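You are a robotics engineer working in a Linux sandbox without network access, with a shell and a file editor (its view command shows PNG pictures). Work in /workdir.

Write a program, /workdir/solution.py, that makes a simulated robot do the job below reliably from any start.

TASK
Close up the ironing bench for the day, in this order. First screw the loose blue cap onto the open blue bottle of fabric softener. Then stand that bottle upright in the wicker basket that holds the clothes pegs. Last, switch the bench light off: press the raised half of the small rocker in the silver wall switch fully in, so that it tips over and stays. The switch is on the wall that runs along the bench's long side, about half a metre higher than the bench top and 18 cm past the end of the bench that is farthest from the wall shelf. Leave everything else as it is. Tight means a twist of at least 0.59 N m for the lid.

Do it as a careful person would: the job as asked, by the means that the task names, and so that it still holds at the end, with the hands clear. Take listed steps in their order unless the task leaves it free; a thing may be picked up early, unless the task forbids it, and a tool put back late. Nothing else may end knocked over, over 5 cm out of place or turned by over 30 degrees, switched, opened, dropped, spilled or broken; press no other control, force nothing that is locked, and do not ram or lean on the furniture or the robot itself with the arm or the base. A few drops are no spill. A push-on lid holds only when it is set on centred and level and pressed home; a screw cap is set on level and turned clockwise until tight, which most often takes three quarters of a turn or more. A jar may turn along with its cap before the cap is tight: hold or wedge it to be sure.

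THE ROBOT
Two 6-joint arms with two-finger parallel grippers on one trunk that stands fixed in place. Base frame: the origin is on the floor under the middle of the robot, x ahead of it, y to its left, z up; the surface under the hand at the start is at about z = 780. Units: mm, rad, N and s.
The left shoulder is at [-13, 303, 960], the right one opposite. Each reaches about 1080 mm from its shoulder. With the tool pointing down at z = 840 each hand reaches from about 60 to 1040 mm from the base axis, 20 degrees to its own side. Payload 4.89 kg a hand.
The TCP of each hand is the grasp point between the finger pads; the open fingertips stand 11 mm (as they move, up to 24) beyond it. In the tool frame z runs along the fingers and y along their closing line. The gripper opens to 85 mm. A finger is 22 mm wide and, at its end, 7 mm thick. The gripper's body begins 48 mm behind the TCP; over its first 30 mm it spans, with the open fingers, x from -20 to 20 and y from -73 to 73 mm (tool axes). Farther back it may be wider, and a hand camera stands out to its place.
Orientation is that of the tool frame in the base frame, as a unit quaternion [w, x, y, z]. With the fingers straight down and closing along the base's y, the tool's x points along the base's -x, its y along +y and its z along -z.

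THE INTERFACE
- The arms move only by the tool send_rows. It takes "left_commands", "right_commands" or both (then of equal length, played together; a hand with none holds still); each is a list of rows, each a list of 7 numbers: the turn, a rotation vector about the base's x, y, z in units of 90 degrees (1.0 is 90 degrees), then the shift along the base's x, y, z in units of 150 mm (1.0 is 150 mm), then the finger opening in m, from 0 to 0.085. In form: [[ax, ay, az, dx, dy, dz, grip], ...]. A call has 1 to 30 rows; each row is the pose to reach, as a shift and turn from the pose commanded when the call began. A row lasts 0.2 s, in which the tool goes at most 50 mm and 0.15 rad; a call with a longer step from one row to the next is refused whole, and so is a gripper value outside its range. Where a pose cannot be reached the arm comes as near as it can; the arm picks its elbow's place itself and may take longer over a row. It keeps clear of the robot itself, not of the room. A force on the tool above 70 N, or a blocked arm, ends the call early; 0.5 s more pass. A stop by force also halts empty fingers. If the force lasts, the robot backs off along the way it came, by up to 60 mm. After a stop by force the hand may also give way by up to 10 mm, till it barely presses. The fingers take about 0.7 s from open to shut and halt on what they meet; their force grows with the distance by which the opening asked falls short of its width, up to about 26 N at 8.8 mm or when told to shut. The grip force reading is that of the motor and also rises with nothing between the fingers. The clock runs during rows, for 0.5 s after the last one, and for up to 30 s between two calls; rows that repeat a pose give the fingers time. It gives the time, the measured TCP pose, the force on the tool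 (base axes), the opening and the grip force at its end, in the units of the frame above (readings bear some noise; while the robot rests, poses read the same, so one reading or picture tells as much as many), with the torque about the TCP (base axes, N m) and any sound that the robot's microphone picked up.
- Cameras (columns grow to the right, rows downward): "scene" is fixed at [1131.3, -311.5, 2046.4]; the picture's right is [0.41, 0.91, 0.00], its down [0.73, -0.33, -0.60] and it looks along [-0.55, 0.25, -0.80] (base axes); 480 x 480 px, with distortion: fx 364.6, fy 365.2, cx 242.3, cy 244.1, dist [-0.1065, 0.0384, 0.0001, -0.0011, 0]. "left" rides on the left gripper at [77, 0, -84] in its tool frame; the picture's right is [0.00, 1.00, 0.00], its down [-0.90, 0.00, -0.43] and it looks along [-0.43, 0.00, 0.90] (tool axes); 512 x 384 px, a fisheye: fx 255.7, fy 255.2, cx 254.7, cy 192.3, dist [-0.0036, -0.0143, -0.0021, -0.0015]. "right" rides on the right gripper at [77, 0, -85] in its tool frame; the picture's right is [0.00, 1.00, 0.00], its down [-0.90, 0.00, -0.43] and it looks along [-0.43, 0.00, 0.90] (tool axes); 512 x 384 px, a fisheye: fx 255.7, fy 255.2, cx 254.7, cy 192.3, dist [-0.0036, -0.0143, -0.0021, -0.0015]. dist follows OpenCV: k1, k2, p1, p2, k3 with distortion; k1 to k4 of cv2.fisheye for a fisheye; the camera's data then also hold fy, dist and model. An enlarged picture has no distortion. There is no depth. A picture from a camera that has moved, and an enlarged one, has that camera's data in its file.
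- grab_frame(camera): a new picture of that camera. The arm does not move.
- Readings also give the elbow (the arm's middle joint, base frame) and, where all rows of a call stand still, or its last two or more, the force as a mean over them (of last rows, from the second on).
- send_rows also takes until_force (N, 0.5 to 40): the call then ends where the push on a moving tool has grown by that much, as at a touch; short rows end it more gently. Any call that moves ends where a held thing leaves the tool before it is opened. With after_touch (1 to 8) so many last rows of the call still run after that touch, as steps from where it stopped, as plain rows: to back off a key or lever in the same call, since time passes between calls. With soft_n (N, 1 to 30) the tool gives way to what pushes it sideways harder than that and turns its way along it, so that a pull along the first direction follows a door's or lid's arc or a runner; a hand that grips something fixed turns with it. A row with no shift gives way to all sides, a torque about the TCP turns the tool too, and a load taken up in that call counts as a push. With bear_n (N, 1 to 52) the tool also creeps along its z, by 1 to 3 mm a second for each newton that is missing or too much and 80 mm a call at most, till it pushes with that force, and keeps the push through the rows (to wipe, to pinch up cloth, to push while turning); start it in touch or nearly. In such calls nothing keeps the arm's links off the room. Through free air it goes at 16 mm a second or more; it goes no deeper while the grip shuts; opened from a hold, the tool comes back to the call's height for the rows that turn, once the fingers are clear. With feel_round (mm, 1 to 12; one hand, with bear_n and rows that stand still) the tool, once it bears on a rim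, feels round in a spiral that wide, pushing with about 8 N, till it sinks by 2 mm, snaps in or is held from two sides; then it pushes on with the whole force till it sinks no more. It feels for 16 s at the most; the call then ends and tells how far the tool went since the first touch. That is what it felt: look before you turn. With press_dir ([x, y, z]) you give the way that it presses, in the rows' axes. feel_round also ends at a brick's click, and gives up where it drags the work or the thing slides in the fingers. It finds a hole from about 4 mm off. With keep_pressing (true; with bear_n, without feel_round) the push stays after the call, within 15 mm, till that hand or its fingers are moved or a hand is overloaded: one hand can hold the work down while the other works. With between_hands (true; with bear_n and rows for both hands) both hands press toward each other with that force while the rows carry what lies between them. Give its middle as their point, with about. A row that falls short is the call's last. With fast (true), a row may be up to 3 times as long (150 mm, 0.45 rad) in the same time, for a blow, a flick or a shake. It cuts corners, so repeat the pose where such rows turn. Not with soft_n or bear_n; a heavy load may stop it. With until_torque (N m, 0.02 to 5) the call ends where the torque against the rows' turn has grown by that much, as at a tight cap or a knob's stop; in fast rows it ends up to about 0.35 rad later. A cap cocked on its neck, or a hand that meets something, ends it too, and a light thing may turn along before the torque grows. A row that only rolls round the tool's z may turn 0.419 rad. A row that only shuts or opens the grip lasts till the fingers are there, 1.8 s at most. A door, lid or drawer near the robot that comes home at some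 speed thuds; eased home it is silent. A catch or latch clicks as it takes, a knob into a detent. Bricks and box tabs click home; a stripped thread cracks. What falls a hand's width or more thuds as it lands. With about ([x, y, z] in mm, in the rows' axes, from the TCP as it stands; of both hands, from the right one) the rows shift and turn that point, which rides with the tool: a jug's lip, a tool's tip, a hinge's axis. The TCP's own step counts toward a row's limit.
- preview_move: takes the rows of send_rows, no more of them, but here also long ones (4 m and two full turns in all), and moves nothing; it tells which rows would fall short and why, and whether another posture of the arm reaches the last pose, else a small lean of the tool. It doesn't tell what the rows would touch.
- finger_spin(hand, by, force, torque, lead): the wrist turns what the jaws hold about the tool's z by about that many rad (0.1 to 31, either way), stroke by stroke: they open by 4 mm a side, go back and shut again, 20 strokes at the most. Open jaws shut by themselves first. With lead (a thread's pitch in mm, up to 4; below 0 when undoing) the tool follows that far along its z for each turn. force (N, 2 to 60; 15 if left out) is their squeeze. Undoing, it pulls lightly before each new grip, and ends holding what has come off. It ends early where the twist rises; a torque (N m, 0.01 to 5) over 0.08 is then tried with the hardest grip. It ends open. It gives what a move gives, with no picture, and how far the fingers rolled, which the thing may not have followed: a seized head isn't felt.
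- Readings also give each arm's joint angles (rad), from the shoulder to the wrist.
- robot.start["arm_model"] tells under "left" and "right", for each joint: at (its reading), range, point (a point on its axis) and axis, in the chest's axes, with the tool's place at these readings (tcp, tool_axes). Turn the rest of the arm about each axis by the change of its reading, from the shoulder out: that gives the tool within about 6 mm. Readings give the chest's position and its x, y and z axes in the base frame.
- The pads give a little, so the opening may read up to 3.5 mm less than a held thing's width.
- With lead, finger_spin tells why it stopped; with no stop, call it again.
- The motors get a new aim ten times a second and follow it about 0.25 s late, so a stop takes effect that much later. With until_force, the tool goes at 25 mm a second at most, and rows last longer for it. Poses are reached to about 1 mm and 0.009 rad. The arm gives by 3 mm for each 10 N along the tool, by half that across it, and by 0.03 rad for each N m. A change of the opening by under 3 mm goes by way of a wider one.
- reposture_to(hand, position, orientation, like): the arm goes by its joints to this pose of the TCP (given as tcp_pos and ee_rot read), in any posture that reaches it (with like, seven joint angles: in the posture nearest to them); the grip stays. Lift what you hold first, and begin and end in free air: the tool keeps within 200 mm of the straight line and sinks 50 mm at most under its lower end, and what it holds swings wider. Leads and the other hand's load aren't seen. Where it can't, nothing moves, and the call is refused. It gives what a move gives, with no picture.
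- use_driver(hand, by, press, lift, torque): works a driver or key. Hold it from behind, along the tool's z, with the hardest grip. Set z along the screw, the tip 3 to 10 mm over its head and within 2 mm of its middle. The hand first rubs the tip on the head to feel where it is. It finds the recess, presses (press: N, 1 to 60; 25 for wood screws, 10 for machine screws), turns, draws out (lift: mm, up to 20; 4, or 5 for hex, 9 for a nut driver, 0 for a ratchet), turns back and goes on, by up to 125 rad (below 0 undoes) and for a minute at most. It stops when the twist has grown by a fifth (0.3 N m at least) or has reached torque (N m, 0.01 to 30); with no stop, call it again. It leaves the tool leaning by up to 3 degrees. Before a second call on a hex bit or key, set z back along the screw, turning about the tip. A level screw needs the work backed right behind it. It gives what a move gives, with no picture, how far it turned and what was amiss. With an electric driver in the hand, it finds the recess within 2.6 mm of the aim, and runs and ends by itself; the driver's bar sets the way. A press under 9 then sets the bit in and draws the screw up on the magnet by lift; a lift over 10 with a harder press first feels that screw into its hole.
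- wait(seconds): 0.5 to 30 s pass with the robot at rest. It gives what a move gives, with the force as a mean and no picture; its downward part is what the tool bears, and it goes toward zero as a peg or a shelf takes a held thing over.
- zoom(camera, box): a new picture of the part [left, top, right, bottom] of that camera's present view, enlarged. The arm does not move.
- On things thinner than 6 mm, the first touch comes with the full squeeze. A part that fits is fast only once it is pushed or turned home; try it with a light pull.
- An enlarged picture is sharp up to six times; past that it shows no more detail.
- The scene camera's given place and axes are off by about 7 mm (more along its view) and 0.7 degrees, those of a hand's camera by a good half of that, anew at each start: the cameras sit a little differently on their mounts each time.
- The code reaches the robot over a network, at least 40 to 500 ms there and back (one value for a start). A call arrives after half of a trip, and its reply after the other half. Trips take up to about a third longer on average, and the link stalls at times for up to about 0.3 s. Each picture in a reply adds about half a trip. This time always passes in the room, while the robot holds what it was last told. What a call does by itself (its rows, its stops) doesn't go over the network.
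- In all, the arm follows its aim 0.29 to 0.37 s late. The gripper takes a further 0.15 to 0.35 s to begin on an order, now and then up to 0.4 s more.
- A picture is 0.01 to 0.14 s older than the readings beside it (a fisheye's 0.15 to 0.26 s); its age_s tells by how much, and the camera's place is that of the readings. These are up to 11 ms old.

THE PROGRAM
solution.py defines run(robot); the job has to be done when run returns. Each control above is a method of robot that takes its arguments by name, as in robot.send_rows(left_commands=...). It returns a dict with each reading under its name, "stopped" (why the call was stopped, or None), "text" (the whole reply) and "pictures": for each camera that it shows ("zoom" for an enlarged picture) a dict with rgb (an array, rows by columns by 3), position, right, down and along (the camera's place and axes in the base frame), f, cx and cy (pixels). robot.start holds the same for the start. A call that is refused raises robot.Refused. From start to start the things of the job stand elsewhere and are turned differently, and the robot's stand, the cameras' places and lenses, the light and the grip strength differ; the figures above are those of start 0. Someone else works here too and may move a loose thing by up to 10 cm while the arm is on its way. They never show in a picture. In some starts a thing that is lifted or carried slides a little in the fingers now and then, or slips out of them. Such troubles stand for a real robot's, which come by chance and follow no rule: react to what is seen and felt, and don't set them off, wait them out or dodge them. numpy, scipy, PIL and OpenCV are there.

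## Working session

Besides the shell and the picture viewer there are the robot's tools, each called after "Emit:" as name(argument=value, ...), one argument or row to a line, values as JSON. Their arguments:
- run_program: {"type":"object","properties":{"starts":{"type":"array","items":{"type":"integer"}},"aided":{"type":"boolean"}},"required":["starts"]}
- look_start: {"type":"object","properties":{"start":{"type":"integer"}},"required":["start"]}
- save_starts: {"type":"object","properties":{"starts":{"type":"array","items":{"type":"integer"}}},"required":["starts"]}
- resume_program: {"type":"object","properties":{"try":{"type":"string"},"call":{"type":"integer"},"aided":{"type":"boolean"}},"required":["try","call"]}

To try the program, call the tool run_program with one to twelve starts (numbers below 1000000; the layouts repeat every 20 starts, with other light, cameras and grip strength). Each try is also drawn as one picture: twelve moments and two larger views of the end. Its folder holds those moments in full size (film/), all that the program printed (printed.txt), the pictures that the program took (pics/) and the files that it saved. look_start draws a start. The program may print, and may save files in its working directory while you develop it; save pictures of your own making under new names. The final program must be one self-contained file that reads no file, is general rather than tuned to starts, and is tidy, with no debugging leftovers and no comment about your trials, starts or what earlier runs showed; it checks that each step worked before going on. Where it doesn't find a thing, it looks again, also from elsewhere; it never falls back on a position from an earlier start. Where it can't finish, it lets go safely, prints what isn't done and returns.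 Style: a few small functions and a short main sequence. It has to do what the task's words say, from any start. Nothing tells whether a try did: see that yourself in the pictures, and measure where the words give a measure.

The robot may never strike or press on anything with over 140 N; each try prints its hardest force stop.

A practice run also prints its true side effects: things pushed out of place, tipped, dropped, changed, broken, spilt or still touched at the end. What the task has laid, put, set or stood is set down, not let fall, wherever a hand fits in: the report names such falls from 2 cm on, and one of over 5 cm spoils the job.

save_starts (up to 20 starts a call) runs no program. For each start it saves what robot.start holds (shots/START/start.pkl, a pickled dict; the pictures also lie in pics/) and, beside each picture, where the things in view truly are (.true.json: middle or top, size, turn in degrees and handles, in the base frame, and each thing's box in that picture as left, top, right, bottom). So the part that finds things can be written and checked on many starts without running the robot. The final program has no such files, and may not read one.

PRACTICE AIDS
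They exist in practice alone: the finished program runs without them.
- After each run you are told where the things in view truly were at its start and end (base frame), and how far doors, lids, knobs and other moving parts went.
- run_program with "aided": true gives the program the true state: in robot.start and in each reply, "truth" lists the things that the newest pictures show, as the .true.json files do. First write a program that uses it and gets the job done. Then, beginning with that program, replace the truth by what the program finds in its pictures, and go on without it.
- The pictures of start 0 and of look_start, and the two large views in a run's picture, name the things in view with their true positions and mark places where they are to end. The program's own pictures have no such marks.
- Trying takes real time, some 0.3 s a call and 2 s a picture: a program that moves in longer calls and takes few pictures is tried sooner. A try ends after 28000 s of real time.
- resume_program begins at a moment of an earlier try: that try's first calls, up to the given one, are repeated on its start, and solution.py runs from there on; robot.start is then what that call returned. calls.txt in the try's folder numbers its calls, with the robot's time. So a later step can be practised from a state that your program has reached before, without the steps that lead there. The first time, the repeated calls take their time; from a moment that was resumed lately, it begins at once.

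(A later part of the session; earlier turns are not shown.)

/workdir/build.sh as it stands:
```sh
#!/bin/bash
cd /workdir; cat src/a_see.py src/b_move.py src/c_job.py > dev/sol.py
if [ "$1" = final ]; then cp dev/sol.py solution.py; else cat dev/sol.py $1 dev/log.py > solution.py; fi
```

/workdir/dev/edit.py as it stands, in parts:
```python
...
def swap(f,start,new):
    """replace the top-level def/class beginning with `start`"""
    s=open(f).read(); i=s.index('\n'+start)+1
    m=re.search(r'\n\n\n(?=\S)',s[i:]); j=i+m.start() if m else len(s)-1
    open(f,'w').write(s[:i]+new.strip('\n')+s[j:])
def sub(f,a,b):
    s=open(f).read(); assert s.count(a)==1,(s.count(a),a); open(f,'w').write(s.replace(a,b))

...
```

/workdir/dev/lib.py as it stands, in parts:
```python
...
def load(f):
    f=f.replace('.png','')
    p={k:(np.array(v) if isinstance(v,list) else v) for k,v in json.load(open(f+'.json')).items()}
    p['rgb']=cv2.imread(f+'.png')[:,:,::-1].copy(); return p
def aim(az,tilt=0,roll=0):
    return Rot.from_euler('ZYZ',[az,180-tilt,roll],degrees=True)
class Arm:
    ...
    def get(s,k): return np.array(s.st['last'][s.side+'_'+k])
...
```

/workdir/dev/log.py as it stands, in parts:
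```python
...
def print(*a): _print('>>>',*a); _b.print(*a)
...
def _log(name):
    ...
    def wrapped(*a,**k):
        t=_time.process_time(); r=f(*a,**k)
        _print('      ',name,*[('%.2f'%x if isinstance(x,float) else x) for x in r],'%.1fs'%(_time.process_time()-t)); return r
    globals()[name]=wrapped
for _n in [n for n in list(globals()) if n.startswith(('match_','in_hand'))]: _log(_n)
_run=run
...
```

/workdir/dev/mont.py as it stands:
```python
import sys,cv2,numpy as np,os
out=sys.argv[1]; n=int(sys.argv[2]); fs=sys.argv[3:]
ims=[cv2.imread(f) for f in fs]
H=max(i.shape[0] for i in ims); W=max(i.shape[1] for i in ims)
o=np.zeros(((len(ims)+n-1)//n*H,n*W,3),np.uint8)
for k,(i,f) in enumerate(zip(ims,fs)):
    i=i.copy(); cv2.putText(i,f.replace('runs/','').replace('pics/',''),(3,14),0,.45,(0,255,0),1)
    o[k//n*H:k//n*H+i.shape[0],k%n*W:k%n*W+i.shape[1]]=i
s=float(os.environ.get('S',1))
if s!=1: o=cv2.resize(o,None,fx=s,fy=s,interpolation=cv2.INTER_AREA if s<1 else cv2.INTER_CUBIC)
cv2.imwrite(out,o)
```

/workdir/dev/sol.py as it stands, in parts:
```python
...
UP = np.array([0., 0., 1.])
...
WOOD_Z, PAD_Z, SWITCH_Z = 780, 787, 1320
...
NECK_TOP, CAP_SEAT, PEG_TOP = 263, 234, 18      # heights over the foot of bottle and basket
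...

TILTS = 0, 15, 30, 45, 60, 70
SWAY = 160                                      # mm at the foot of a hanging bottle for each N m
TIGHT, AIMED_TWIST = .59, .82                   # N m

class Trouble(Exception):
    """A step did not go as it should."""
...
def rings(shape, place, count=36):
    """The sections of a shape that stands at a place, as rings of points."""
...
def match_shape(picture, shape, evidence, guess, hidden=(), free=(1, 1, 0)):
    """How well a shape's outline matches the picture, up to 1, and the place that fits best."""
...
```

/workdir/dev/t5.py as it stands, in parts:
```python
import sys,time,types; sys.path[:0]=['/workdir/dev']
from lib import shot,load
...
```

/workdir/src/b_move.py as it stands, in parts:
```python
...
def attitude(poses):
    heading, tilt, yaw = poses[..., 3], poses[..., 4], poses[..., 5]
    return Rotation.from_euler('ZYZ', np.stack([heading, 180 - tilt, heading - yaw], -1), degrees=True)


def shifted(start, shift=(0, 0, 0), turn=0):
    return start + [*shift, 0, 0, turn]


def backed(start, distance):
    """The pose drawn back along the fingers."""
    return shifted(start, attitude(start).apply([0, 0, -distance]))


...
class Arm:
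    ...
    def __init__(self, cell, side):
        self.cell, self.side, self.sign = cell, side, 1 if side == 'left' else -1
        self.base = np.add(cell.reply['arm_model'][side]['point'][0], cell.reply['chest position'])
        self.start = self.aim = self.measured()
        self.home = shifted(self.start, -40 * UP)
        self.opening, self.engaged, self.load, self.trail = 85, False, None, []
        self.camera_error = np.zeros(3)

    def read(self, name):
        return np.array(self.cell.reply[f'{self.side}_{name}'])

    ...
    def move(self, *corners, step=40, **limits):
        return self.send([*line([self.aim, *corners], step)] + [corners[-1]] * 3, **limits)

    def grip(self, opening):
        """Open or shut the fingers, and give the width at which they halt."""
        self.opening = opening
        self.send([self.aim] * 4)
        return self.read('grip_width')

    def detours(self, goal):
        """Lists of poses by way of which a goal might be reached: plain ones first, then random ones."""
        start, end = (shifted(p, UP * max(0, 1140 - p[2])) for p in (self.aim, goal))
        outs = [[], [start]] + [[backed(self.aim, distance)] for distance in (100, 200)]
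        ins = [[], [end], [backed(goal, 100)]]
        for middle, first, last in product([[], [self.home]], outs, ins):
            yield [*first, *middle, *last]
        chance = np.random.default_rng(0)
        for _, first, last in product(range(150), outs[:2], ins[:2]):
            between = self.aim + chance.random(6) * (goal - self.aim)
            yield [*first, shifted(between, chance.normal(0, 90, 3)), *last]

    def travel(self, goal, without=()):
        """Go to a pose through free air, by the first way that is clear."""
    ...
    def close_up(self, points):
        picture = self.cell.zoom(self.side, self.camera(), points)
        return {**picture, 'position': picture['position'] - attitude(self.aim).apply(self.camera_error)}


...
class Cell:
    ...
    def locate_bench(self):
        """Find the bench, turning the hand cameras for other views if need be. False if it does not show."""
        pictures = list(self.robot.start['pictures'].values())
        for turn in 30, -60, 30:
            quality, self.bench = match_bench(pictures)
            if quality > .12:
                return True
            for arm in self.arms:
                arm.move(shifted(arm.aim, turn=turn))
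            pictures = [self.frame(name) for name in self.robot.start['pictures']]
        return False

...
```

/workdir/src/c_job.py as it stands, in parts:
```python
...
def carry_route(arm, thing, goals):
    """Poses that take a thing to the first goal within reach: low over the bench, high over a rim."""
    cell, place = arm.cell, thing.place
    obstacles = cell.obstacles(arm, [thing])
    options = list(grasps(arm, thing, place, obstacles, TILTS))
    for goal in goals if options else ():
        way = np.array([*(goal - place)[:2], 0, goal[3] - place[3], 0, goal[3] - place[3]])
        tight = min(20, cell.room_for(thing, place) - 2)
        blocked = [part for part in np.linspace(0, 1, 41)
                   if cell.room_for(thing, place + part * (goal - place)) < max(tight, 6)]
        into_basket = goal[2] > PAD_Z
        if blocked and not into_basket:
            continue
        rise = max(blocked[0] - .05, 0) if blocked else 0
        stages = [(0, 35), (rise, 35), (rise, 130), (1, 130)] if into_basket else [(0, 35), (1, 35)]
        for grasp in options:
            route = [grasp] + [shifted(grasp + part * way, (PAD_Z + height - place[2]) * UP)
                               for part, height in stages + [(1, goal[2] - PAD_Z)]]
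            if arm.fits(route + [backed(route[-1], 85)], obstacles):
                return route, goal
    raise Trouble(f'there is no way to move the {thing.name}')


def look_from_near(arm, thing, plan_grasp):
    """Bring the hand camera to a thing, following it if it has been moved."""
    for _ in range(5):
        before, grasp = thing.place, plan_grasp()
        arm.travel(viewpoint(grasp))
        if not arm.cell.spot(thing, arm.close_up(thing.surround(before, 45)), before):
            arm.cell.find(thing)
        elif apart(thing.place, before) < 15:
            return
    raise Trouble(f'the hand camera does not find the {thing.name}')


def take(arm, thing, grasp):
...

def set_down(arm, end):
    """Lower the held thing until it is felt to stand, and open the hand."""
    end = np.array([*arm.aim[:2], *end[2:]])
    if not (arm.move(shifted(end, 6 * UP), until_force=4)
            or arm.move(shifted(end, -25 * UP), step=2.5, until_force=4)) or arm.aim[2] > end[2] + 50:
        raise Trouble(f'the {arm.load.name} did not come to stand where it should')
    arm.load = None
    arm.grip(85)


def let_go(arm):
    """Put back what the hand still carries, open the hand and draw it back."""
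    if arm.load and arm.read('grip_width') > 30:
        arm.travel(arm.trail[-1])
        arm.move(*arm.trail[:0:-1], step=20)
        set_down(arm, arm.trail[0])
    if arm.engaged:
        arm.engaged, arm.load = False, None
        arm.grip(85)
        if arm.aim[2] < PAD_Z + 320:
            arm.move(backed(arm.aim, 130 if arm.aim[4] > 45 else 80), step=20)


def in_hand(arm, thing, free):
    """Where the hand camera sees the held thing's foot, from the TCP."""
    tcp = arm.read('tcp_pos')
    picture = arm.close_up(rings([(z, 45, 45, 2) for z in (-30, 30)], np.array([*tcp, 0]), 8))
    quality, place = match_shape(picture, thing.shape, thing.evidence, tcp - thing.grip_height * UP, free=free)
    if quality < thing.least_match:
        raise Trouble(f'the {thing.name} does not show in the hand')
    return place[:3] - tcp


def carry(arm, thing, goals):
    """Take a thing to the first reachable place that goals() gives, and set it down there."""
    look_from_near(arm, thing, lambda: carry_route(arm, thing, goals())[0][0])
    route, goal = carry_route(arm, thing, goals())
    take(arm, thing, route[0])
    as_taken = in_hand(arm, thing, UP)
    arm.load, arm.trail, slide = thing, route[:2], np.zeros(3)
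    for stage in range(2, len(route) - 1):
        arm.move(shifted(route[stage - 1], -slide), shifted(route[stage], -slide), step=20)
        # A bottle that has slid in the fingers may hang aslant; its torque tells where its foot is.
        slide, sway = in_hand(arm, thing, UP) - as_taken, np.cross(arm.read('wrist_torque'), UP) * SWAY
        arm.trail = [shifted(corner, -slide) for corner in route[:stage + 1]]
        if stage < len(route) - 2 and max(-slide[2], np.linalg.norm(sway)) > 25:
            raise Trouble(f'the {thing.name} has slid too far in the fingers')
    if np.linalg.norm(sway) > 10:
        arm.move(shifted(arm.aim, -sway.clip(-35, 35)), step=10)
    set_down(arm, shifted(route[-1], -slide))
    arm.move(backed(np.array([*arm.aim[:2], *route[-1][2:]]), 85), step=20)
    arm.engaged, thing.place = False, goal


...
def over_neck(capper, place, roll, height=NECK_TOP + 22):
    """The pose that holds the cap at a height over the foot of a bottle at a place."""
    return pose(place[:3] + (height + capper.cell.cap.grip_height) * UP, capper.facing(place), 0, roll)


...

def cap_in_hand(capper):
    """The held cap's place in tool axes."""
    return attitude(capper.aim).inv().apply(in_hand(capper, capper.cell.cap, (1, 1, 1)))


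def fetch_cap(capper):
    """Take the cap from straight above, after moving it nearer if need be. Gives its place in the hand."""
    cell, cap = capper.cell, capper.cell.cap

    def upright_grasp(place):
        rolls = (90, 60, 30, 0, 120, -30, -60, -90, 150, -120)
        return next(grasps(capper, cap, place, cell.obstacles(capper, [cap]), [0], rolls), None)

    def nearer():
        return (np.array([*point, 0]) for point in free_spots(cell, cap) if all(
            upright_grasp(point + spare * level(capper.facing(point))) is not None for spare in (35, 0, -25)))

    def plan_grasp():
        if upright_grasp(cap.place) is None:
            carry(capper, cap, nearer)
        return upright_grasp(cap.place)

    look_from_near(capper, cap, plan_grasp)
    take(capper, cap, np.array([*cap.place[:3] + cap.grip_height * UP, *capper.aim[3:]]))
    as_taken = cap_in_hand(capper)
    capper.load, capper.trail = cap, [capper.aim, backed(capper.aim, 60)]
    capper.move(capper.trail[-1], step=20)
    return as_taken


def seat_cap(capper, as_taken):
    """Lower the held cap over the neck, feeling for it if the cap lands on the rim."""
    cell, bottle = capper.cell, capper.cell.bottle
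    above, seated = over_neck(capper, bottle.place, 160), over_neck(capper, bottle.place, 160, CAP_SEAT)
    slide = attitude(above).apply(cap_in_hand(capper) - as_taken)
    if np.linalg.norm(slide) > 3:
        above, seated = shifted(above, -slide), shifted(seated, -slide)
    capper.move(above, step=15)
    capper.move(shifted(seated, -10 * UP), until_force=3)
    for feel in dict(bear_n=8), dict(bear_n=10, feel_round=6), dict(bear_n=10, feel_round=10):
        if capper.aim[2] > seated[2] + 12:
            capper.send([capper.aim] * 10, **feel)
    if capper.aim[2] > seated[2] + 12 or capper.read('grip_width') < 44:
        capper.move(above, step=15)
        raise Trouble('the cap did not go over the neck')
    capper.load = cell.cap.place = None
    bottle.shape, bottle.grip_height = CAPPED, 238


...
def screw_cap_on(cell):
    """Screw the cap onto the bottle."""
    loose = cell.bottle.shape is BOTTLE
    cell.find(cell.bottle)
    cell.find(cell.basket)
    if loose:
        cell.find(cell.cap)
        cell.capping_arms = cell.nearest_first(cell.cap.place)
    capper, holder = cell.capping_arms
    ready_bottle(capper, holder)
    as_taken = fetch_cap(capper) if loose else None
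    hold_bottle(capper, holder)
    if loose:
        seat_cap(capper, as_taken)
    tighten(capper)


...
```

```bash
cd /workdir; cat > /tmp/ed.py <<'E'
import sys; sys.path.insert(0,'/workdir/dev')
from edit import *
A,B,C='src/a_see.py','src/b_move.py','src/c_job.py'
def drop(f,name):
    swap(f,name,'@@'); s=open(f).read().replace("@@\n\n\n",""); open(f,'w').write(s)
sub(A,"TILTS = 0, 15, 30, 45, 60, 70\n","TILTS = 0, 15, 30, 45, 60, 70\nLOW, HIGH = 8, 125                              # heights of a carried thing: over the bench, over a rim\n")
sub(B,"        self.opening, self.engaged, self.load, self.trail = 85, False, None, []\n        self.camera_error = np.zeros(3)\n",
"        self.opening, self.engaged, self.camera_error = 85, False, np.zeros(3)\n        self.load, self.load_depth, self.way_back = None, 0, []\n")
sub(C,"""        stages = [(0, 35), (rise, 35), (rise, 130), (1, 130)] if into_basket else [(0, 35), (1, 35)]
        for grasp in options:
            route = [grasp] + [shifted(grasp + part * way, (PAD_Z + height - place[2]) * UP)
                               for part, height in stages + [(1, goal[2] - PAD_Z)]]
""","""        low, high = max(place[2], min(goal[2], PAD_Z)) + LOW, PAD_Z + HIGH
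        stages = [(rise, low), (rise, high), (1, high)] if into_basket else [(1, low)]
        for grasp in options:
            route = [shifted(grasp + part * way, (z - place[2]) * UP)
                     for part, z in [(0, place[2]), (0, low), *stages, (1, goal[2])]]
""")
sub(C,"before, grasp = thing.place, plan_grasp()","grasp, before = plan_grasp(), thing.place")
drop(C,'def in_hand'); drop(C,'def cap_in_hand')
swap(C,'def set_down','''
def load_depth(arm, thing):
    """How far under the TCP the hand camera sees the held thing's foot."""
    tcp = arm.read('tcp_pos')
    picture = arm.close_up(rings([(z, 45, 45, 2) for z in (-30, 30)], np.array([*tcp, 0]), 8))
    quality, place = match_shape(picture, thing.shape, thing.evidence, tcp - thing.grip_height * UP, free=UP)
    if quality < thing.least_match or arm.read('grip_width') < 30:
        raise Trouble(f'the {thing.name} is not in the hand')
    return tcp[2] - place[2]


def pick_up(arm, thing, grasp):
    take(arm, thing, grasp)
    arm.load_depth = load_depth(arm, thing)
    arm.load, arm.way_back = thing, [grasp]


def slide(arm):
    """How far the held thing has slid down in the fingers."""
    return load_depth(arm, arm.load) - arm.load_depth


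def lift(arm, z):
    """Raise the hand to a height, and on by as much as its load has slid."""
    for _ in range(5):
        slid = slide(arm)
        if slid > 25:
            break
        if z + slid < arm.aim[2] + 2:
            return
        arm.move(shifted(arm.aim, (z + slid - arm.aim[2]) * UP), step=20)
    raise Trouble(f'the {arm.load.name} has slid too far in the fingers')


def glide(arm, goal):
    """Carry the load just over the bench: if it slips it only comes to stand, which halts the hand."""
    for _ in range(5):
        lift(arm, goal[2])
        if not arm.move(np.array([*goal[:2], arm.aim[2], *goal[3:]]), step=10, until_force=3):
            return
    raise Trouble(f'the {arm.load.name} keeps touching something')


def sway(arm):
    """How far to the side of the fingers a held bottle's foot hangs, from its torque."""
    return np.cross(arm.read('wrist_torque'), UP) * SWAY


def cross_rim(arm, start, goal):
    """Lift the load straight up and bring its foot over the goal."""
    lift(arm, start[2])
    if np.linalg.norm(sway(arm)) > 25:
        raise Trouble(f'the {arm.load.name} hangs aslant')
    goal = shifted(goal, (arm.aim - start)[2] * UP)
    arm.way_back = [goal, arm.aim, *arm.way_back]
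    arm.move(goal, step=20)
    if np.linalg.norm(sway(arm)) > 10:
        arm.move(shifted(goal, -sway(arm).clip(-35, 35)), step=10)


def set_down(arm, z, leeway):
    """Lower the load until it is felt to stand, with the hand at about z, and open the hand."""
    for below, step in (z + 6, 10), (z - 25, 2.5):
        if below < arm.aim[2] and arm.move(shifted(arm.aim, (below - arm.aim[2]) * UP), step=step, until_force=4):
            break
    if not z - 24 < arm.aim[2] < z + leeway or arm.read('grip_width') < 30:
        raise Trouble(f'the {arm.load.name} did not come to stand where it should')
    arm.load = None
    arm.grip(85)
''')
sub(C,"""        arm.travel(arm.trail[-1])
        arm.move(*arm.trail[:0:-1], step=20)
        set_down(arm, arm.trail[0])
""","""        for corner in arm.way_back[:-1]:
            arm.travel(corner)
        set_down(arm, arm.way_back[-1][2], HIGH)
""")
swap(C,'def carry(','''
def carry(arm, thing, goals):
    """Take a thing to the first reachable place that goals() gives, and set it down there."""
    look_from_near(arm, thing, lambda: carry_route(arm, thing, goals())[0][0])
    (grasp, _, low_end, *over_rim, end), goal = carry_route(arm, thing, goals())
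    pick_up(arm, thing, grasp)
    glide(arm, low_end)
    if over_rim:
        cross_rim(arm, *over_rim)
    set_down(arm, end[2] + slide(arm), 25)
    arm.move(backed(np.array([*arm.aim[:2], *end[2:]]), 85), step=20)
    arm.engaged, thing.place = False, goal
''')
sub(C,"""    take(capper, cap, np.array([*cap.place[:3] + cap.grip_height * UP, *capper.aim[3:]]))
    as_taken = cap_in_hand(capper)
    capper.load, capper.trail = cap, [capper.aim, backed(capper.aim, 60)]
    capper.move(capper.trail[-1], step=20)
    return as_taken
""","""    pick_up(capper, cap, np.array([*cap.place[:3] + cap.grip_height * UP, *capper.aim[3:]]))
    capper.move(backed(capper.aim, 60), step=20)
    capper.way_back.insert(0, capper.aim)
""")
sub(C,"if need be. Gives its place in the hand.","if need be.")
sub(C,"def seat_cap(capper, as_taken):","def seat_cap(capper):")
sub(C,"""    above, seated = over_neck(capper, bottle.place, 160), over_neck(capper, bottle.place, 160, CAP_SEAT)
    slide = attitude(above).apply(cap_in_hand(capper) - as_taken)
    if np.linalg.norm(slide) > 3:
        above, seated = shifted(above, -slide), shifted(seated, -slide)
""","""    place = bottle.place[:3] + slide(capper) * UP
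    above, seated = over_neck(capper, place, 160), over_neck(capper, place, 160, CAP_SEAT)
""")
sub(C,"""    as_taken = fetch_cap(capper) if loose else None
""","""    if loose:
        fetch_cap(capper)
""")
sub(C,"seat_cap(capper, as_taken)","seat_cap(capper)")
s=open('dev/log.py').read()
s=s.replace("'in_hand'","'slide'").replace("for x in r],","for x in (r if isinstance(r,tuple) else [r])],"); open('dev/log.py','w').write(s)
E
python3 /tmp/ed.py; ./build.sh; python3 -m pyflakes dev/sol.py; cd dev; python3 t5.py
```

```text
0 right stage 356 turn 33 at [404. 606.] grasp [-75.   0.] hold [-84.  60.] 1.9s basket [-7.  0.]
1 right hold [-74.  60.] 0.0s basket [-7. 15.]
2 right stage 98 turn -5 at [614. 458.] grasp [-45.   0.] hold [-74.  60.] 0.1s basket [-8. 15.]
3 right stage 43 turn -36 at [644. 398.] grasp [51.  0.] hold [-46.  60.] 0.1s basket [-6. 60.]
4 right stage 19 turn 54 at [584. 428.] grasp [-6.  0.] hold [-72.  60.] 0.1s basket [-4. 30.]
5 right stage 146 turn -52 at [614. 458.] grasp [-105.    0.] hold [-26.  60.] 0.1s basket [-8. 15.]
6 right hold [-84.  60.] 0.0s basket [-0. 30.]
7 left stage 170 turn 31 at [374. 428.] grasp [1. 0.] hold [34. 60.] 1.6s basket [0. 0.]
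8 right hold [-68.  60.] 0.0s basket [-10.  60.]
9 right stage 12 turn -32 at [524. 458.] grasp [-5.  0.] hold [-26.  60.] 0.1s basket [ 9. 30.]
10 left stage 277 turn -23 at [494. 606.] grasp [-6. 15.] hold [62. 60.] 1.2s basket [-20.  15.]
11 right stage 54 turn -6 at [584. 428.] grasp [-70.   0.] hold [-48.  60.] 0.1s basket [ 8. 45.]
12 left stage 287 turn 60 at [494. 606.] grasp [-6. 15.] hold [14. 60.] 1.9s basket [-20.   0.]
13 right hold [-37.  60.] 0.0s basket [ 2. 45.]
14 right hold [ 5. 50.] 0.0s basket [-5. 15.]
15 right stage 140 turn 52 at [614. 458.] grasp [-105.    0.] hold [-73.  60.] 0.1s basket [-8. 30.]
16 right stage 5 turn 65 at [494. 398.] grasp [2. 0.] hold [-70.  60.] 0.1s basket [ 3. 30.]
17 right hold [-43.  60.] 0.0s basket [13. 15.]
18 right stage 42 turn -43 at [614. 458.] grasp [21.  0.] hold [-26.  60.] 0.1s basket [ 7. 30.]
19 left stage 274 turn 53 at [494. 606.] grasp [-6. 15.] hold [14. 60.] 0.9s basket [-20.   0.]
python3.13: No module named pyflakes
```

```bash
cd /workdir; cat > /tmp/ed.py <<'E'
import sys; sys.path.insert(0,'/workdir/dev')
from edit import *
A,B,C='src/a_see.py','src/b_move.py','src/c_job.py'
sub(C,"""    goal = shifted(goal, (arm.aim - start)[2] * UP)
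    arm.way_back = [goal, arm.aim, *arm.way_back]
    arm.move(goal, step=20)
    if np.linalg.norm(sway(arm)) > 10:
        arm.move(shifted(goal, -sway(arm).clip(-35, 35)), step=10)
""","""    arm.way_back.insert(0, arm.aim)
    arm.move(at_height(goal, arm.aim[2]), step=20)
    arm.way_back.insert(0, arm.aim)
    if np.linalg.norm(sway(arm)) > 10:
        arm.move(shifted(arm.aim, -sway(arm).clip(-35, 35)), step=10)
""")
sub(B,"def backed(start, distance):","def at_height(start, z):\n    return shifted(start, (z - start[2]) * UP)\n\n\ndef backed(start, distance):")
sub(B,"shifted(p, UP * max(0, 1140 - p[2]))","at_height(p, max(p[2], 1140))")
sub(C,"shifted(arm.aim, (z + slid - arm.aim[2]) * UP)","at_height(arm.aim, z + slid)")
sub(C,"np.array([*goal[:2], arm.aim[2], *goal[3:]])","at_height(goal, arm.aim[2])")
sub(C,"shifted(arm.aim, (below - arm.aim[2]) * UP)","at_height(arm.aim, below)")
sub(C,"np.array([*arm.aim[:2], *end[2:]])","at_height(arm.aim, end[2])")
sub(C,"""        into_basket = goal[2] > PAD_Z
        if blocked and not into_basket:""","""        if blocked and goal[2] <= PAD_Z:""")
sub(C,"(1, high)] if into_basket else","(1, high)] if goal[2] > PAD_Z >= place[2] else")
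E
python3 /tmp/ed.py; ./build.sh
```

```text
(no output)
```

Emit:
run_program(
  starts=[25,32,38,39,40,41,42,43,44,45,46,47],
  aided=true,
)

```text
start 25: the program ran to its end; ended at 228 s after 123 calls; force stops 0; side effects: none; picture: runs/020_start25/film.png
truly, at the start (base frame, mm): fabric softener middle [840.0, -489.0, 918.0], turned -154.0 degrees; wicker basket middle [817.0, -133.0, 832.0], turned 128.0 degrees; bench light switch rocker middle [633.0, 378.0, 1343.0], turned to 7.0 degrees (shut -7.0, open 7.0)
truly, at the end (base frame, mm): fabric softener middle [817.0, -134.0, 936.0], turned 170.0 degrees; wicker basket middle [817.0, -133.0, 832.0], turned 128.0 degrees; bench light switch rocker middle [633.0, 378.0, 1343.0], turned to -7.0 degrees (shut -7.0, open 7.0)
truly, parts that move: bench light switch rocker turns from -7 (shut) to 7 (open) degrees: 7 at the start, -7 to 7 on the way, -7 at the end
The cap is tight: 0.86 N m.
The bottle stands in the basket.
The light is off.

start 32: the program ran to its end; ended at 297 s after 136 calls; force stops 0; side effects: none; picture: runs/020_start32/film.png
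truly, at the start (base frame, mm): fabric softener middle [926.0, 197.0, 918.0], turned -46.0 degrees; wicker basket middle [804.0, 459.0, 832.0], turned 180.0 degrees; bench light switch rocker middle [180.0, 665.0, 1343.0], turned to 7.0 degrees (shut -7.0, open 7.0)
truly, at the end (base frame, mm): fabric softener middle [800.0, 456.0, 936.0], turned 54.0 degrees; wicker basket middle [804.0, 459.0, 832.0], turned 180.0 degrees; bench light switch rocker middle [180.0, 665.0, 1343.0], turned to -7.0 degrees (shut -7.0, open 7.0)
truly, parts that move: bench light switch rocker turns from -7 (shut) to 7 (open) degrees: 7 at the start, -7 to 7 on the way, -7 at the end
The cap is tight: 0.82 N m.
The bottle stands in the basket.
The light is off.

start 38: the program ran to its end; ended at 213 s after 130 calls; force stops 0; side effects: none; picture: runs/020_start38/film.png
truly, at the start (base frame, mm): fabric softener middle [781.0, -398.0, 918.0], turned 17.0 degrees; wicker basket middle [953.0, -200.0, 832.0], turned -78.0 degrees; bench light switch rocker middle [633.0, 378.0, 1343.0], turned to 7.0 degrees (shut -7.0, open 7.0)
truly, at the end (base frame, mm): fabric softener middle [944.0, -204.0, 936.0], turned -39.0 degrees; wicker basket middle [953.0, -200.0, 832.0], turned -78.0 degrees; bench light switch rocker middle [633.0, 378.0, 1343.0], turned to -7.0 degrees (shut -7.0, open 7.0)
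truly, parts that move: bench light switch rocker turns from -7 (shut) to 7 (open) degrees: 7 at the start, -7 to 7 on the way, -7 at the end
The cap is tight: 0.82 N m.
The bottle stands in the basket.
The light is off.

start 39: the program ran to its end; ended at 247 s after 143 calls; force stops 0; side effects: none; picture: runs/020_start39/film.png
truly, at the start (base frame, mm): fabric softener middle [915.0, 189.0, 918.0], turned -39.0 degrees; wicker basket middle [695.0, 385.0, 832.0], turned 80.0 degrees; bench light switch rocker middle [180.0, 665.0, 1343.0], turned to 7.0 degrees (shut -7.0, open 7.0)
truly, at the end (base frame, mm): fabric softener middle [691.0, 386.0, 936.0], turned 38.0 degrees; wicker basket middle [695.0, 385.0, 832.0], turned 80.0 degrees; bench light switch rocker middle [180.0, 665.0, 1343.0], turned to -7.0 degrees (shut -7.0, open 7.0)
truly, parts that move: bench light switch rocker turns from -7 (shut) to 7 (open) degrees: 7 at the start, -7 to 7 on the way, -7 at the end
The cap is tight: 0.85 N m.
The bottle stands in the basket.
The light is off.

start 40: the program ran to its end; ended at 214 s after 118 calls; force stops 0; side effects: none; picture: runs/020_start40/film.png
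truly, at the start (base frame, mm): fabric softener middle [815.0, -483.0, 918.0], turned 63.0 degrees; wicker basket middle [793.0, -203.0, 832.0], turned -140.0 degrees; bench light switch rocker middle [633.0, 378.0, 1343.0], turned to 7.0 degrees (shut -7.0, open 7.0)
truly, at the end (base frame, mm): fabric softener middle [792.0, -201.0, 936.0], turned 90.0 degrees; wicker basket middle [793.0, -203.0, 832.0], turned -140.0 degrees; bench light switch rocker middle [633.0, 378.0, 1343.0], turned to -7.0 degrees (shut -7.0, open 7.0)
truly, parts that move: bench light switch rocker turns from -7 (shut) to 7 (open) degrees: 7 at the start, -7 to 7 on the way, -7 at the end
The cap is tight: 0.82 N m.
The bottle stands in the basket.
The light is off.

start 41: the program ran to its end; ended at 299 s after 154 calls; force stops 0; side effects: none; picture: runs/020_start41/film.png
truly, at the start (base frame, mm): fabric softener middle [690.0, -357.0, 918.0], turned -74.0 degrees; wicker basket middle [856.0, -243.0, 832.0], turned 148.0 degrees; bench light switch rocker middle [633.0, 378.0, 1343.0], turned to 7.0 degrees (shut -7.0, open 7.0)
truly, at the end (base frame, mm): fabric softener middle [858.0, -240.0, 936.0], turned -79.0 degrees; wicker basket middle [856.0, -243.0, 832.0], turned 148.0 degrees; bench light switch rocker middle [633.0, 378.0, 1343.0], turned to -7.0 degrees (shut -7.0, open 7.0)
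truly, parts that move: bench light switch rocker turns from -7 (shut) to 7 (open) degrees: 7 at the start, -7 to 7 on the way, -7 at the end
The cap is tight: 0.87 N m.
Trouble: the bottle did not come to stand where it should.
The bottle stands in the basket.
The light is off.

start 42: the program ran to its end; ended at 218 s after 124 calls; force stops 0; side effects: none; picture: runs/020_start42/film.png
truly, at the start (base frame, mm): fabric softener middle [784.0, -469.0, 918.0], turned 111.0 degrees; wicker basket middle [861.0, -228.0, 832.0], turned -35.0 degrees; bench light switch rocker middle [633.0, 378.0, 1343.0], turned to 7.0 degrees (shut -7.0, open 7.0)
truly, at the end (base frame, mm): fabric softener middle [858.0, -228.0, 936.0], turned 85.0 degrees; wicker basket middle [861.0, -228.0, 832.0], turned -35.0 degrees; bench light switch rocker middle [633.0, 378.0, 1343.0], turned to -7.0 degrees (shut -7.0, open 7.0)
truly, parts that move: bench light switch rocker turns from -7 (shut) to 7 (open) degrees: 7 at the start, -7 to 7 on the way, -7 at the end
The cap is tight: 0.84 N m.
The bottle stands in the basket.
The light is off.

start 43: the program ran to its end; ended at 229 s after 131 calls; force stops 0; side effects: none; picture: runs/020_start43/film.png
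truly, at the start (base frame, mm): fabric softener middle [798.0, -401.0, 918.0], turned -10.0 degrees; wicker basket middle [1020.0, -178.0, 832.0], turned 145.0 degrees; bench light switch rocker middle [633.0, 378.0, 1343.0], turned to 7.0 degrees (shut -7.0, open 7.0)
truly, at the end (base frame, mm): fabric softener middle [1012.0, -181.0, 936.0], turned 10.0 degrees; wicker basket middle [1020.0, -178.0, 832.0], turned 145.0 degrees; bench light switch rocker middle [633.0, 378.0, 1343.0], turned to -7.0 degrees (shut -7.0, open 7.0)
truly, parts that move: bench light switch rocker turns from -7 (shut) to 7 (open) degrees: 7 at the start, -7 to 7 on the way, -7 at the end
The cap is tight: 0.84 N m.
The bottle stands in the basket.
The light is off.

start 44: the program ran to its end; ended at 212 s after 122 calls; force stops 0; side effects: none; picture: runs/020_start44/film.png
truly, at the start (base frame, mm): fabric softener middle [742.0, -357.0, 918.0], turned 54.0 degrees; wicker basket middle [950.0, -197.0, 832.0], turned 92.0 degrees; bench light switch rocker middle [633.0, 378.0, 1343.0], turned to 7.0 degrees (shut -7.0, open 7.0)
truly, at the end (base frame, mm): fabric softener middle [941.0, -202.0, 936.0], turned 130.0 degrees; wicker basket middle [950.0, -197.0, 832.0], turned 92.0 degrees; bench light switch rocker middle [633.0, 378.0, 1343.0], turned to -7.0 degrees (shut -7.0, open 7.0)
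truly, parts that move: bench light switch rocker turns from -7 (shut) to 7 (open) degrees: 7 at the start, -7 to 7 on the way, -7 at the end
The cap is tight: 0.82 N m.
The bottle stands in the basket.
The light is off.

start 45: the program ran to its end; ended at 215 s after 133 calls; force stops 0; side effects: none; picture: runs/020_start45/film.png
truly, at the start (base frame, mm): fabric softener middle [840.0, -489.0, 918.0], turned -154.0 degrees; wicker basket middle [817.0, -133.0, 832.0], turned 128.0 degrees; bench light switch rocker middle [633.0, 378.0, 1343.0], turned to 7.0 degrees (shut -7.0, open 7.0)
truly, at the end (base frame, mm): fabric softener middle [815.0, -137.0, 936.0], turned 178.0 degrees; wicker basket middle [817.0, -133.0, 832.0], turned 128.0 degrees; bench light switch rocker middle [633.0, 378.0, 1343.0], turned to -7.0 degrees (shut -7.0, open 7.0)
truly, parts that move: bench light switch rocker turns from -7 (shut) to 7 (open) degrees: 7 at the start, -7 to 7 on the way, -7 at the end
The cap is tight: 0.87 N m.
The bottle stands in the basket.
The light is off.

start 46: the program ran to its end; ended at 211 s after 110 calls; force stops 0; side effects: none; picture: runs/020_start46/film.png
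truly, at the start (base frame, mm): fabric softener middle [675.0, -289.0, 918.0], turned 96.0 degrees; wicker basket middle [925.0, -195.0, 832.0], turned 75.0 degrees; bench light switch rocker middle [668.0, 342.0, 1343.0], turned to 7.0 degrees (shut -7.0, open 7.0)
truly, at the end (base frame, mm): fabric softener middle [922.0, -200.0, 936.0], turned 124.0 degrees; wicker basket middle [925.0, -195.0, 832.0], turned 75.0 degrees; bench light switch rocker middle [668.0, 342.0, 1343.0], turned to -7.0 degrees (shut -7.0, open 7.0)
truly, parts that move: bench light switch rocker turns from -7 (shut) to 7 (open) degrees: 7 at the start, -7 to 7 on the way, -7 at the end
The cap is tight: 0.84 N m.
The bottle stands in the basket.
The light is off.

start 47: the program ran to its end; ended at 241 s after 117 calls; force stops 0; side effects: none; picture: runs/020_start47/film.png
truly, at the start (base frame, mm): fabric softener middle [674.0, 299.0, 918.0], turned -177.0 degrees; wicker basket middle [638.0, 524.0, 832.0], turned 115.0 degrees; bench light switch rocker middle [130.0, 715.0, 1343.0], turned to 7.0 degrees (shut -7.0, open 7.0)
truly, at the end (base frame, mm): fabric softener middle [638.0, 530.0, 936.0], turned 167.0 degrees; wicker basket middle [638.0, 524.0, 832.0], turned 115.0 degrees; bench light switch rocker middle [130.0, 715.0, 1343.0], turned to -7.0 degrees (shut -7.0, open 7.0)
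truly, parts that move: bench light switch rocker turns from -7 (shut) to 7 (open) degrees: 7 at the start, -7 to 7 on the way, -7 at the end
The cap is tight: 0.83 N m.
The bottle stands in the basket.
The light is off.
```

```bash
cd /workdir; cat > dev/st.py <<'E'
import re,glob,sys,numpy as np
num=lambda s:[float(x) for x in re.findall(r'-?\d+\.?\d*',s)]
for f in sorted(sum([glob.glob(f'runs/{p}*/log.txt') for p in sys.argv[1:]],[])):
    L=open(f).read().split('\n'); tilt=0; sl=[]; q={}; halts=0; feel=0; extra=[]; finds=0; turn=[]
    for a,l in zip(['']+L,L):
        if 'TRUE fabric' in l: tilt=max(tilt,num(l)[-1])
        w=l.split()
        if not w: continue
        if w[0]=='slide': sl.append(round(float(w[1])))
        if w[0]=='match_shape':
            k='hand' if 'load_depth' in a else 'scene' if "'scene'" in a else 'bask' if 'sight_basket' in a else 'near'
            q[k]=min(q.get(k,9),float(w[1]))
        if w[0] in('match_mouth','match_bench'): q[w[0][6:]]=min(q.get(w[0][6:],9),float(w[1]))
        if w[0]=='match_switch': q['sw']=num(l.split(']')[1])[0]*num(l.split(']')[1])[1]
        if 'glide>move' in l and 'stopped' in l: halts+=1
        if len(w)>2 and w[2]=='seat_cap': feel+=1
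        if len(w)>2 and w[2].startswith('tighten'): turn.append(num(l.split('q6')[1])[0]) if 'q6' in l else 0
        if 'find>frame' in l: finds+=1
        if 'PREVIEW' in l: extra.append('P')
        if 'heard' in l: extra.append(l.split('heard:')[1].split()[0])
        if 'Trouble' in l or 'While' in l: extra.append('T')
    print(f.split('/')[1],'tilt',int(tilt),'slides',[s for s in sl if abs(s)>3],'halts',halts,'feel',feel,'turn',int(160+turn[-1]*(1 if 'tighten r' in ''.join(L) else -1)) if turn else None,'finds',finds,' '.join(f'{k} {v:.2f}'.replace('0.','.') if k!='sw' else f'sw {v:.0f}' for k,v in sorted(q.items())),*extra)
E
python3 dev/st.py 020; grep -B14 -A16 "did not come" runs/020_start41/log.txt | cut -c1-200
```

```text
020_start25 tilt 1 slides [] halts 0 feel 2 turn 260 finds 4 bask .61 bench .31 hand .56 mouth .67 near .79 scene .67 sw 303 click
020_start32 tilt 1 slides [] halts 0 feel 1 turn 282 finds 4 bask .72 bench .31 hand .80 mouth .61 near .71 scene .51 sw 230 click
020_start38 tilt 2 slides [12, 11, 11, 11, 11] halts 1 feel 2 turn 261 finds 4 bask .52 bench .27 hand .73 mouth .49 near .71 scene .67 sw 270 click
020_start39 tilt 1 slides [] halts 0 feel 0 turn 262 finds 4 bask .51 bench .22 hand .73 mouth .84 near .65 scene .55 sw 248 click
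020_start40 tilt 2 slides [] halts 0 feel 2 turn 260 finds 4 bask .71 bench .27 hand .62 mouth .57 near .79 scene .53 sw 176 click
020_start41 tilt 1 slides [] halts 0 feel 2 turn 261 finds 5 bask .79 bench .26 hand .66 mouth .51 near .65 scene .78 sw -160 T click
020_start42 tilt 1 slides [4, 4, 4] halts 0 feel 0 turn 262 finds 4 bask .62 bench .23 hand .61 mouth .66 near .72 scene .68 sw 217 click
020_start43 tilt 1 slides [] halts 0 feel 0 turn 260 finds 4 bask .63 bench .34 hand .80 mouth .61 near .73 scene .60 sw -140 click
020_start44 tilt 1 slides [10, 10, 10, 10, 10] halts 1 feel 2 turn 261 finds 4 bask .69 bench .28 hand .77 mouth .57 near .65 scene .59 sw 213 click
020_start45 tilt 1 slides [4, 4, -8, 10] halts 0 feel 2 turn 265 finds 4 bask .58 bench .29 hand .59 mouth .59 near .73 scene .65 sw 100 click
020_start46 tilt 1 slides [] halts 0 feel 2 turn 263 finds 4 bask .77 bench .26 hand .73 mouth .52 near .70 scene .47 sw 141 click
020_start47 tilt 1 slides [] halts 0 feel 2 turn 262 finds 4 bask .70 bench .24 hand .76 mouth .62 near .71 scene .67 sw 196 click
      TRUE lid [706.0, -345.0, 1158.0] -133.0 0
79 stand_in_basket>carry>cross_rim>lift>slide>load_depth>close_up>zoom zoom {'camera': 'right', 'box': [136, 143, 367, 356]}
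       match_shape 0.70 [ 706.8 -345.6  910.4  108.4] 0.0s
       slide 1.00 0.1s
80 156.3 stand_in_basket>carry>cross_rim>move r [857.6, -240.5, 1151.6] F [-0.9, 0.1, -7.5] T [-0.01, -0.01, -0.02] w 48.5 27.7 q6 24
      TRUE fabric softener [857.0, -241.0, 1044.0] -90.0 0
      TRUE lid [857.0, -240.0, 1162.0] -147.0 0
81 stand_in_basket>carry>slide>load_depth>close_up>zoom zoom {'camera': 'right', 'box': [131, 148, 372, 355]}
      TRUE lid [857.0, -240.0, 1161.0] -147.0 0
       match_shape 0.70 [ 857.6 -240.5  913.8   94.8] 0.0s
       slide 0.75 0.1s
82 160.8 stand_in_basket>carry>set_down>move r [858.0, -242.2, 1078.2] F [0.1, 0.7, -6.5] T [0.03, -0.02, -0.01] w 48.2 26.2 q6 24 stopped in row 9 (right hand): the force on the tool changed by as mu
      TRUE fabric softener [857.0, -243.0, 967.0] -91.0 0
      TRUE lid [857.0, -242.0, 1084.0] -147.0 0
>>> Trouble: the bottle did not come to stand where it should.
      TRUE lid [857.0, -242.0, 1084.0] -148.0 0
84 163.1 clear_hands>let_go>travel>move r [858.5, -241.9, 1150.9] F [0.3, -0.4, -6.6] T [0.02, 0.01, 0.02] w 48.2 26.3 q6 25
      TRUE fabric softener [858.0, -242.0, 1040.0] -92.0 0
      TRUE lid [858.0, -241.0, 1157.0] -149.0 0
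      TRUE lid [857.0, -241.0, 1157.0] -149.0 0
86 165.9 clear_hands>let_go>travel>move r [707.2, -344.2, 1151.4] F [-0.6, -0.1, -6.4] T [-0.01, -0.04, -0.01] w 48.2 26.3 q6 3
      TRUE fabric softener [706.0, -344.0, 1040.0] -78.0 0
      TRUE lid [706.0, -344.0, 1157.0] -135.0 0
87 172.2 clear_hands>let_go>set_down>move r [707.2, -344.3, 1031.1] F [0.0, -0.3, -7.1] T [-0.01, 0.02, -0.01] w 48.2 26.7 q6 3
      TRUE fabric softener [706.0, -344.0, 920.0] -78.0 0
      TRUE lid [706.0, -344.0, 1037.0] -135.0 0
88 173.7 clear_hands>let_go>set_down>move r [706.9, -344.1, 1029.7] F [-0.8, 0.1, -4.7] T [0.0, 0.02, 0.01] w 48.2 26.3 q6 3 stopped in row 4 (right hand): the force on the tool changed by as much as 
      TRUE fabric softener [706.0, -344.0, 919.0] -78.0 0
      TRUE lid [706.0, -344.0, 1036.0] -135.0 0
89 176.0 clear_hands>let_go>set_down>grip r [706.9, -344.2, 1029.7] F [1.1, -0.2, 0.4] T [-0.01, -0.01, -0.01] w 85.4 0.0 q6 3
      TRUE fabric softener [706.0, -344.0, 918.0] -78.0 0
```

```bash
cd /workdir; grep -A12 match_switch runs/020_start41/log.txt | cut -c1-190; grep match_switch runs/02*/log.txt runs/01[78]*/log.txt | cut -c1-100; f=""; for s in 41 43 45 25; do f="$f $(ls runs/020_start$s/pics/*zoom.png | tail -2)"; done; python3 dev/mont.py v/a.png 4 $f
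```

```text
       match_switch [ 620.1  380.  1345.2] -1 159.76 1.4s
135 252.2 switch_light_off>press>travel>move l [576.8, 340.5, 1328.1] F [0.0, -0.8, -0.3] T [0.04, 0.02, 0.0] w 0.0 24.6 q6 20
136 257.1 switch_light_off>press>move l [602.8, 369.5, 1329.8] F [-0.7, -1.7, 0.2] T [0.04, -0.04, -0.03] w 0.0 25.2 q6 17 stopped in row 21 (left hand): the force on the tool changed by as 
137 259.2 switch_light_off>press>move l [578.2, 337.5, 1326.7] F [0.9, 0.5, 0.5] T [-0.01, -0.02, 0.02] w 0.0 24.9 q6 21
139 264.2 switch_light_off>park>travel>move l [375.2, 98.2, 1385.8] F [-0.6, 0.2, -0.2] T [-0.02, -0.03, 0.03] w 0.0 25.0 q6 28
140 switch_light_off>light_is_off>frame grab_frame {'camera': 'scene'}
142 269.4 switch_light_off>press>travel>move l [578.2, 337.3, 1322.7] F [-0.7, 1.0, -0.1] T [-0.06, -0.01, -0.01] w 0.0 25.0 q6 21
143 274.5 switch_light_off>press>move l [607.7, 366.3, 1323.2] F [-1.9, -2.0, 2.6] T [0.02, -0.02, 0.02] w 0.0 25.5 q6 18 stopped in row 22 (left hand): the force on the tool changed by as m
144 276.6 switch_light_off>press>move l [577.8, 338.4, 1323.1] F [-0.3, 0.2, 0.6] T [-0.01, 0.01, 0.02] w 0.0 24.9 q6 21
146 281.4 switch_light_off>park>travel>move l [373.9, 100.2, 1386.9] F [-0.1, 1.2, -0.7] T [-0.01, 0.0, 0.02] w 0.0 25.1 q6 28
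147 switch_light_off>light_is_off>frame grab_frame {'camera': 'scene'}
149 286.6 switch_light_off>press>travel>move l [575.4, 338.1, 1360.3] F [-0.6, 0.8, 0.7] T [0.02, -0.01, -0.02] w 0.0 24.7 q6 20
150 291.6 switch_light_off>press>move l [606.1, 367.7, 1360.3] F [-0.8, -1.1, 1.6] T [0.04, -0.03, 0.01] w 0.0 25.5 q6 17 heard: click stopped in row 21 (left hand): the force on the tool ch
runs/020_start25/log.txt:       match_switch [ 633.   379.4 1343.5] 1 303.34 1.2s
runs/020_start32/log.txt:       match_switch [ 177.2  666.1 1342.5] 1 230.34 1.3s
runs/020_start38/log.txt:       match_switch [ 633.4  378.8 1342.7] 1 270.27 1.2s
runs/020_start39/log.txt:       match_switch [ 179.1  667.6 1345.1] 1 248.30 1.2s
runs/020_start40/log.txt:       match_switch [ 629.4  374.4 1345.5] 1 175.78 1.1s
runs/020_start41/log.txt:       match_switch [ 620.1  380.  1345.2] -1 159.76 1.4s
runs/020_start42/log.txt:       match_switch [ 638.4  379.5 1345.1] 1 216.67 1.2s
runs/020_start43/log.txt:       match_switch [ 631.   376.4 1343.3] -1 140.09 1.2s
runs/020_start44/log.txt:       match_switch [ 626.8  374.4 1339.7] 1 213.23 1.2s
runs/020_start45/log.txt:       match_switch [ 645.5  377.8 1338.2] 1 99.77 1.1s
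runs/020_start46/log.txt:       match_switch [ 676.4  351.2 1338. ] 1 140.66 1.0s
runs/020_start47/log.txt:       match_switch [ 129.   717.6 1342.9] 1 196.41 1.2s
runs/017_start24/log.txt:       match_switch [ 641.9  390.1 1342.5] 1 172.46 1.2s
runs/017_start25/log.txt:       match_switch [ 633.9  380.1 1343.8] 1 324.83 1.2s
runs/017_start26/log.txt:       match_switch [ 666.9  350.8 1339.6] -1 136.02 1.1s
runs/017_start27/log.txt:       match_switch [ 128.5  717.3 1345.3] 1 183.52 1.2s
runs/017_start28/log.txt:       match_switch [ 672.7  343.1 1332.3] 1 130.05 1.1s
runs/017_start29/log.txt:       match_switch [ 669.9  340.1 1342.1] 1 204.80 1.1s
runs/017_start30/log.txt:       match_switch [ 182.7  667.4 1346.6] 1 247.46 1.2s
runs/017_start31/log.txt:       match_switch [ 660.2  342.3 1343.1] -1 191.03 1.2s
runs/017_start32/log.txt:       match_switch [ 177.3  666.5 1342.2] 1 241.89 1.3s
runs/017_start33/log.txt:       match_switch [ 634.7  381.7 1341.7] 1 258.87 1.2s
runs/017_start35/log.txt:       match_switch [ 639.1  382.4 1344.4] 1 248.48 1.1s
runs/018_start18/log.txt:       match_switch [ 630.1  380.8 1338.9] 1 253.36 1.1s
runs/018_start32/log.txt:       match_switch [ 176.7  667.9 1343. ] -1 230.85 1.2s
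runs/018_start34/log.txt:       match_switch [ 639.4  380.4 1348.2] 1 226.62 1.2s
runs/018_start36/log.txt:       match_switch [ 631.7  379.4 1343.8] 1 304.33 1.1s
runs/018_start37/log.txt:       match_switch [ 678.1  345.7 1345. ] -1 200.79 1.2s
```

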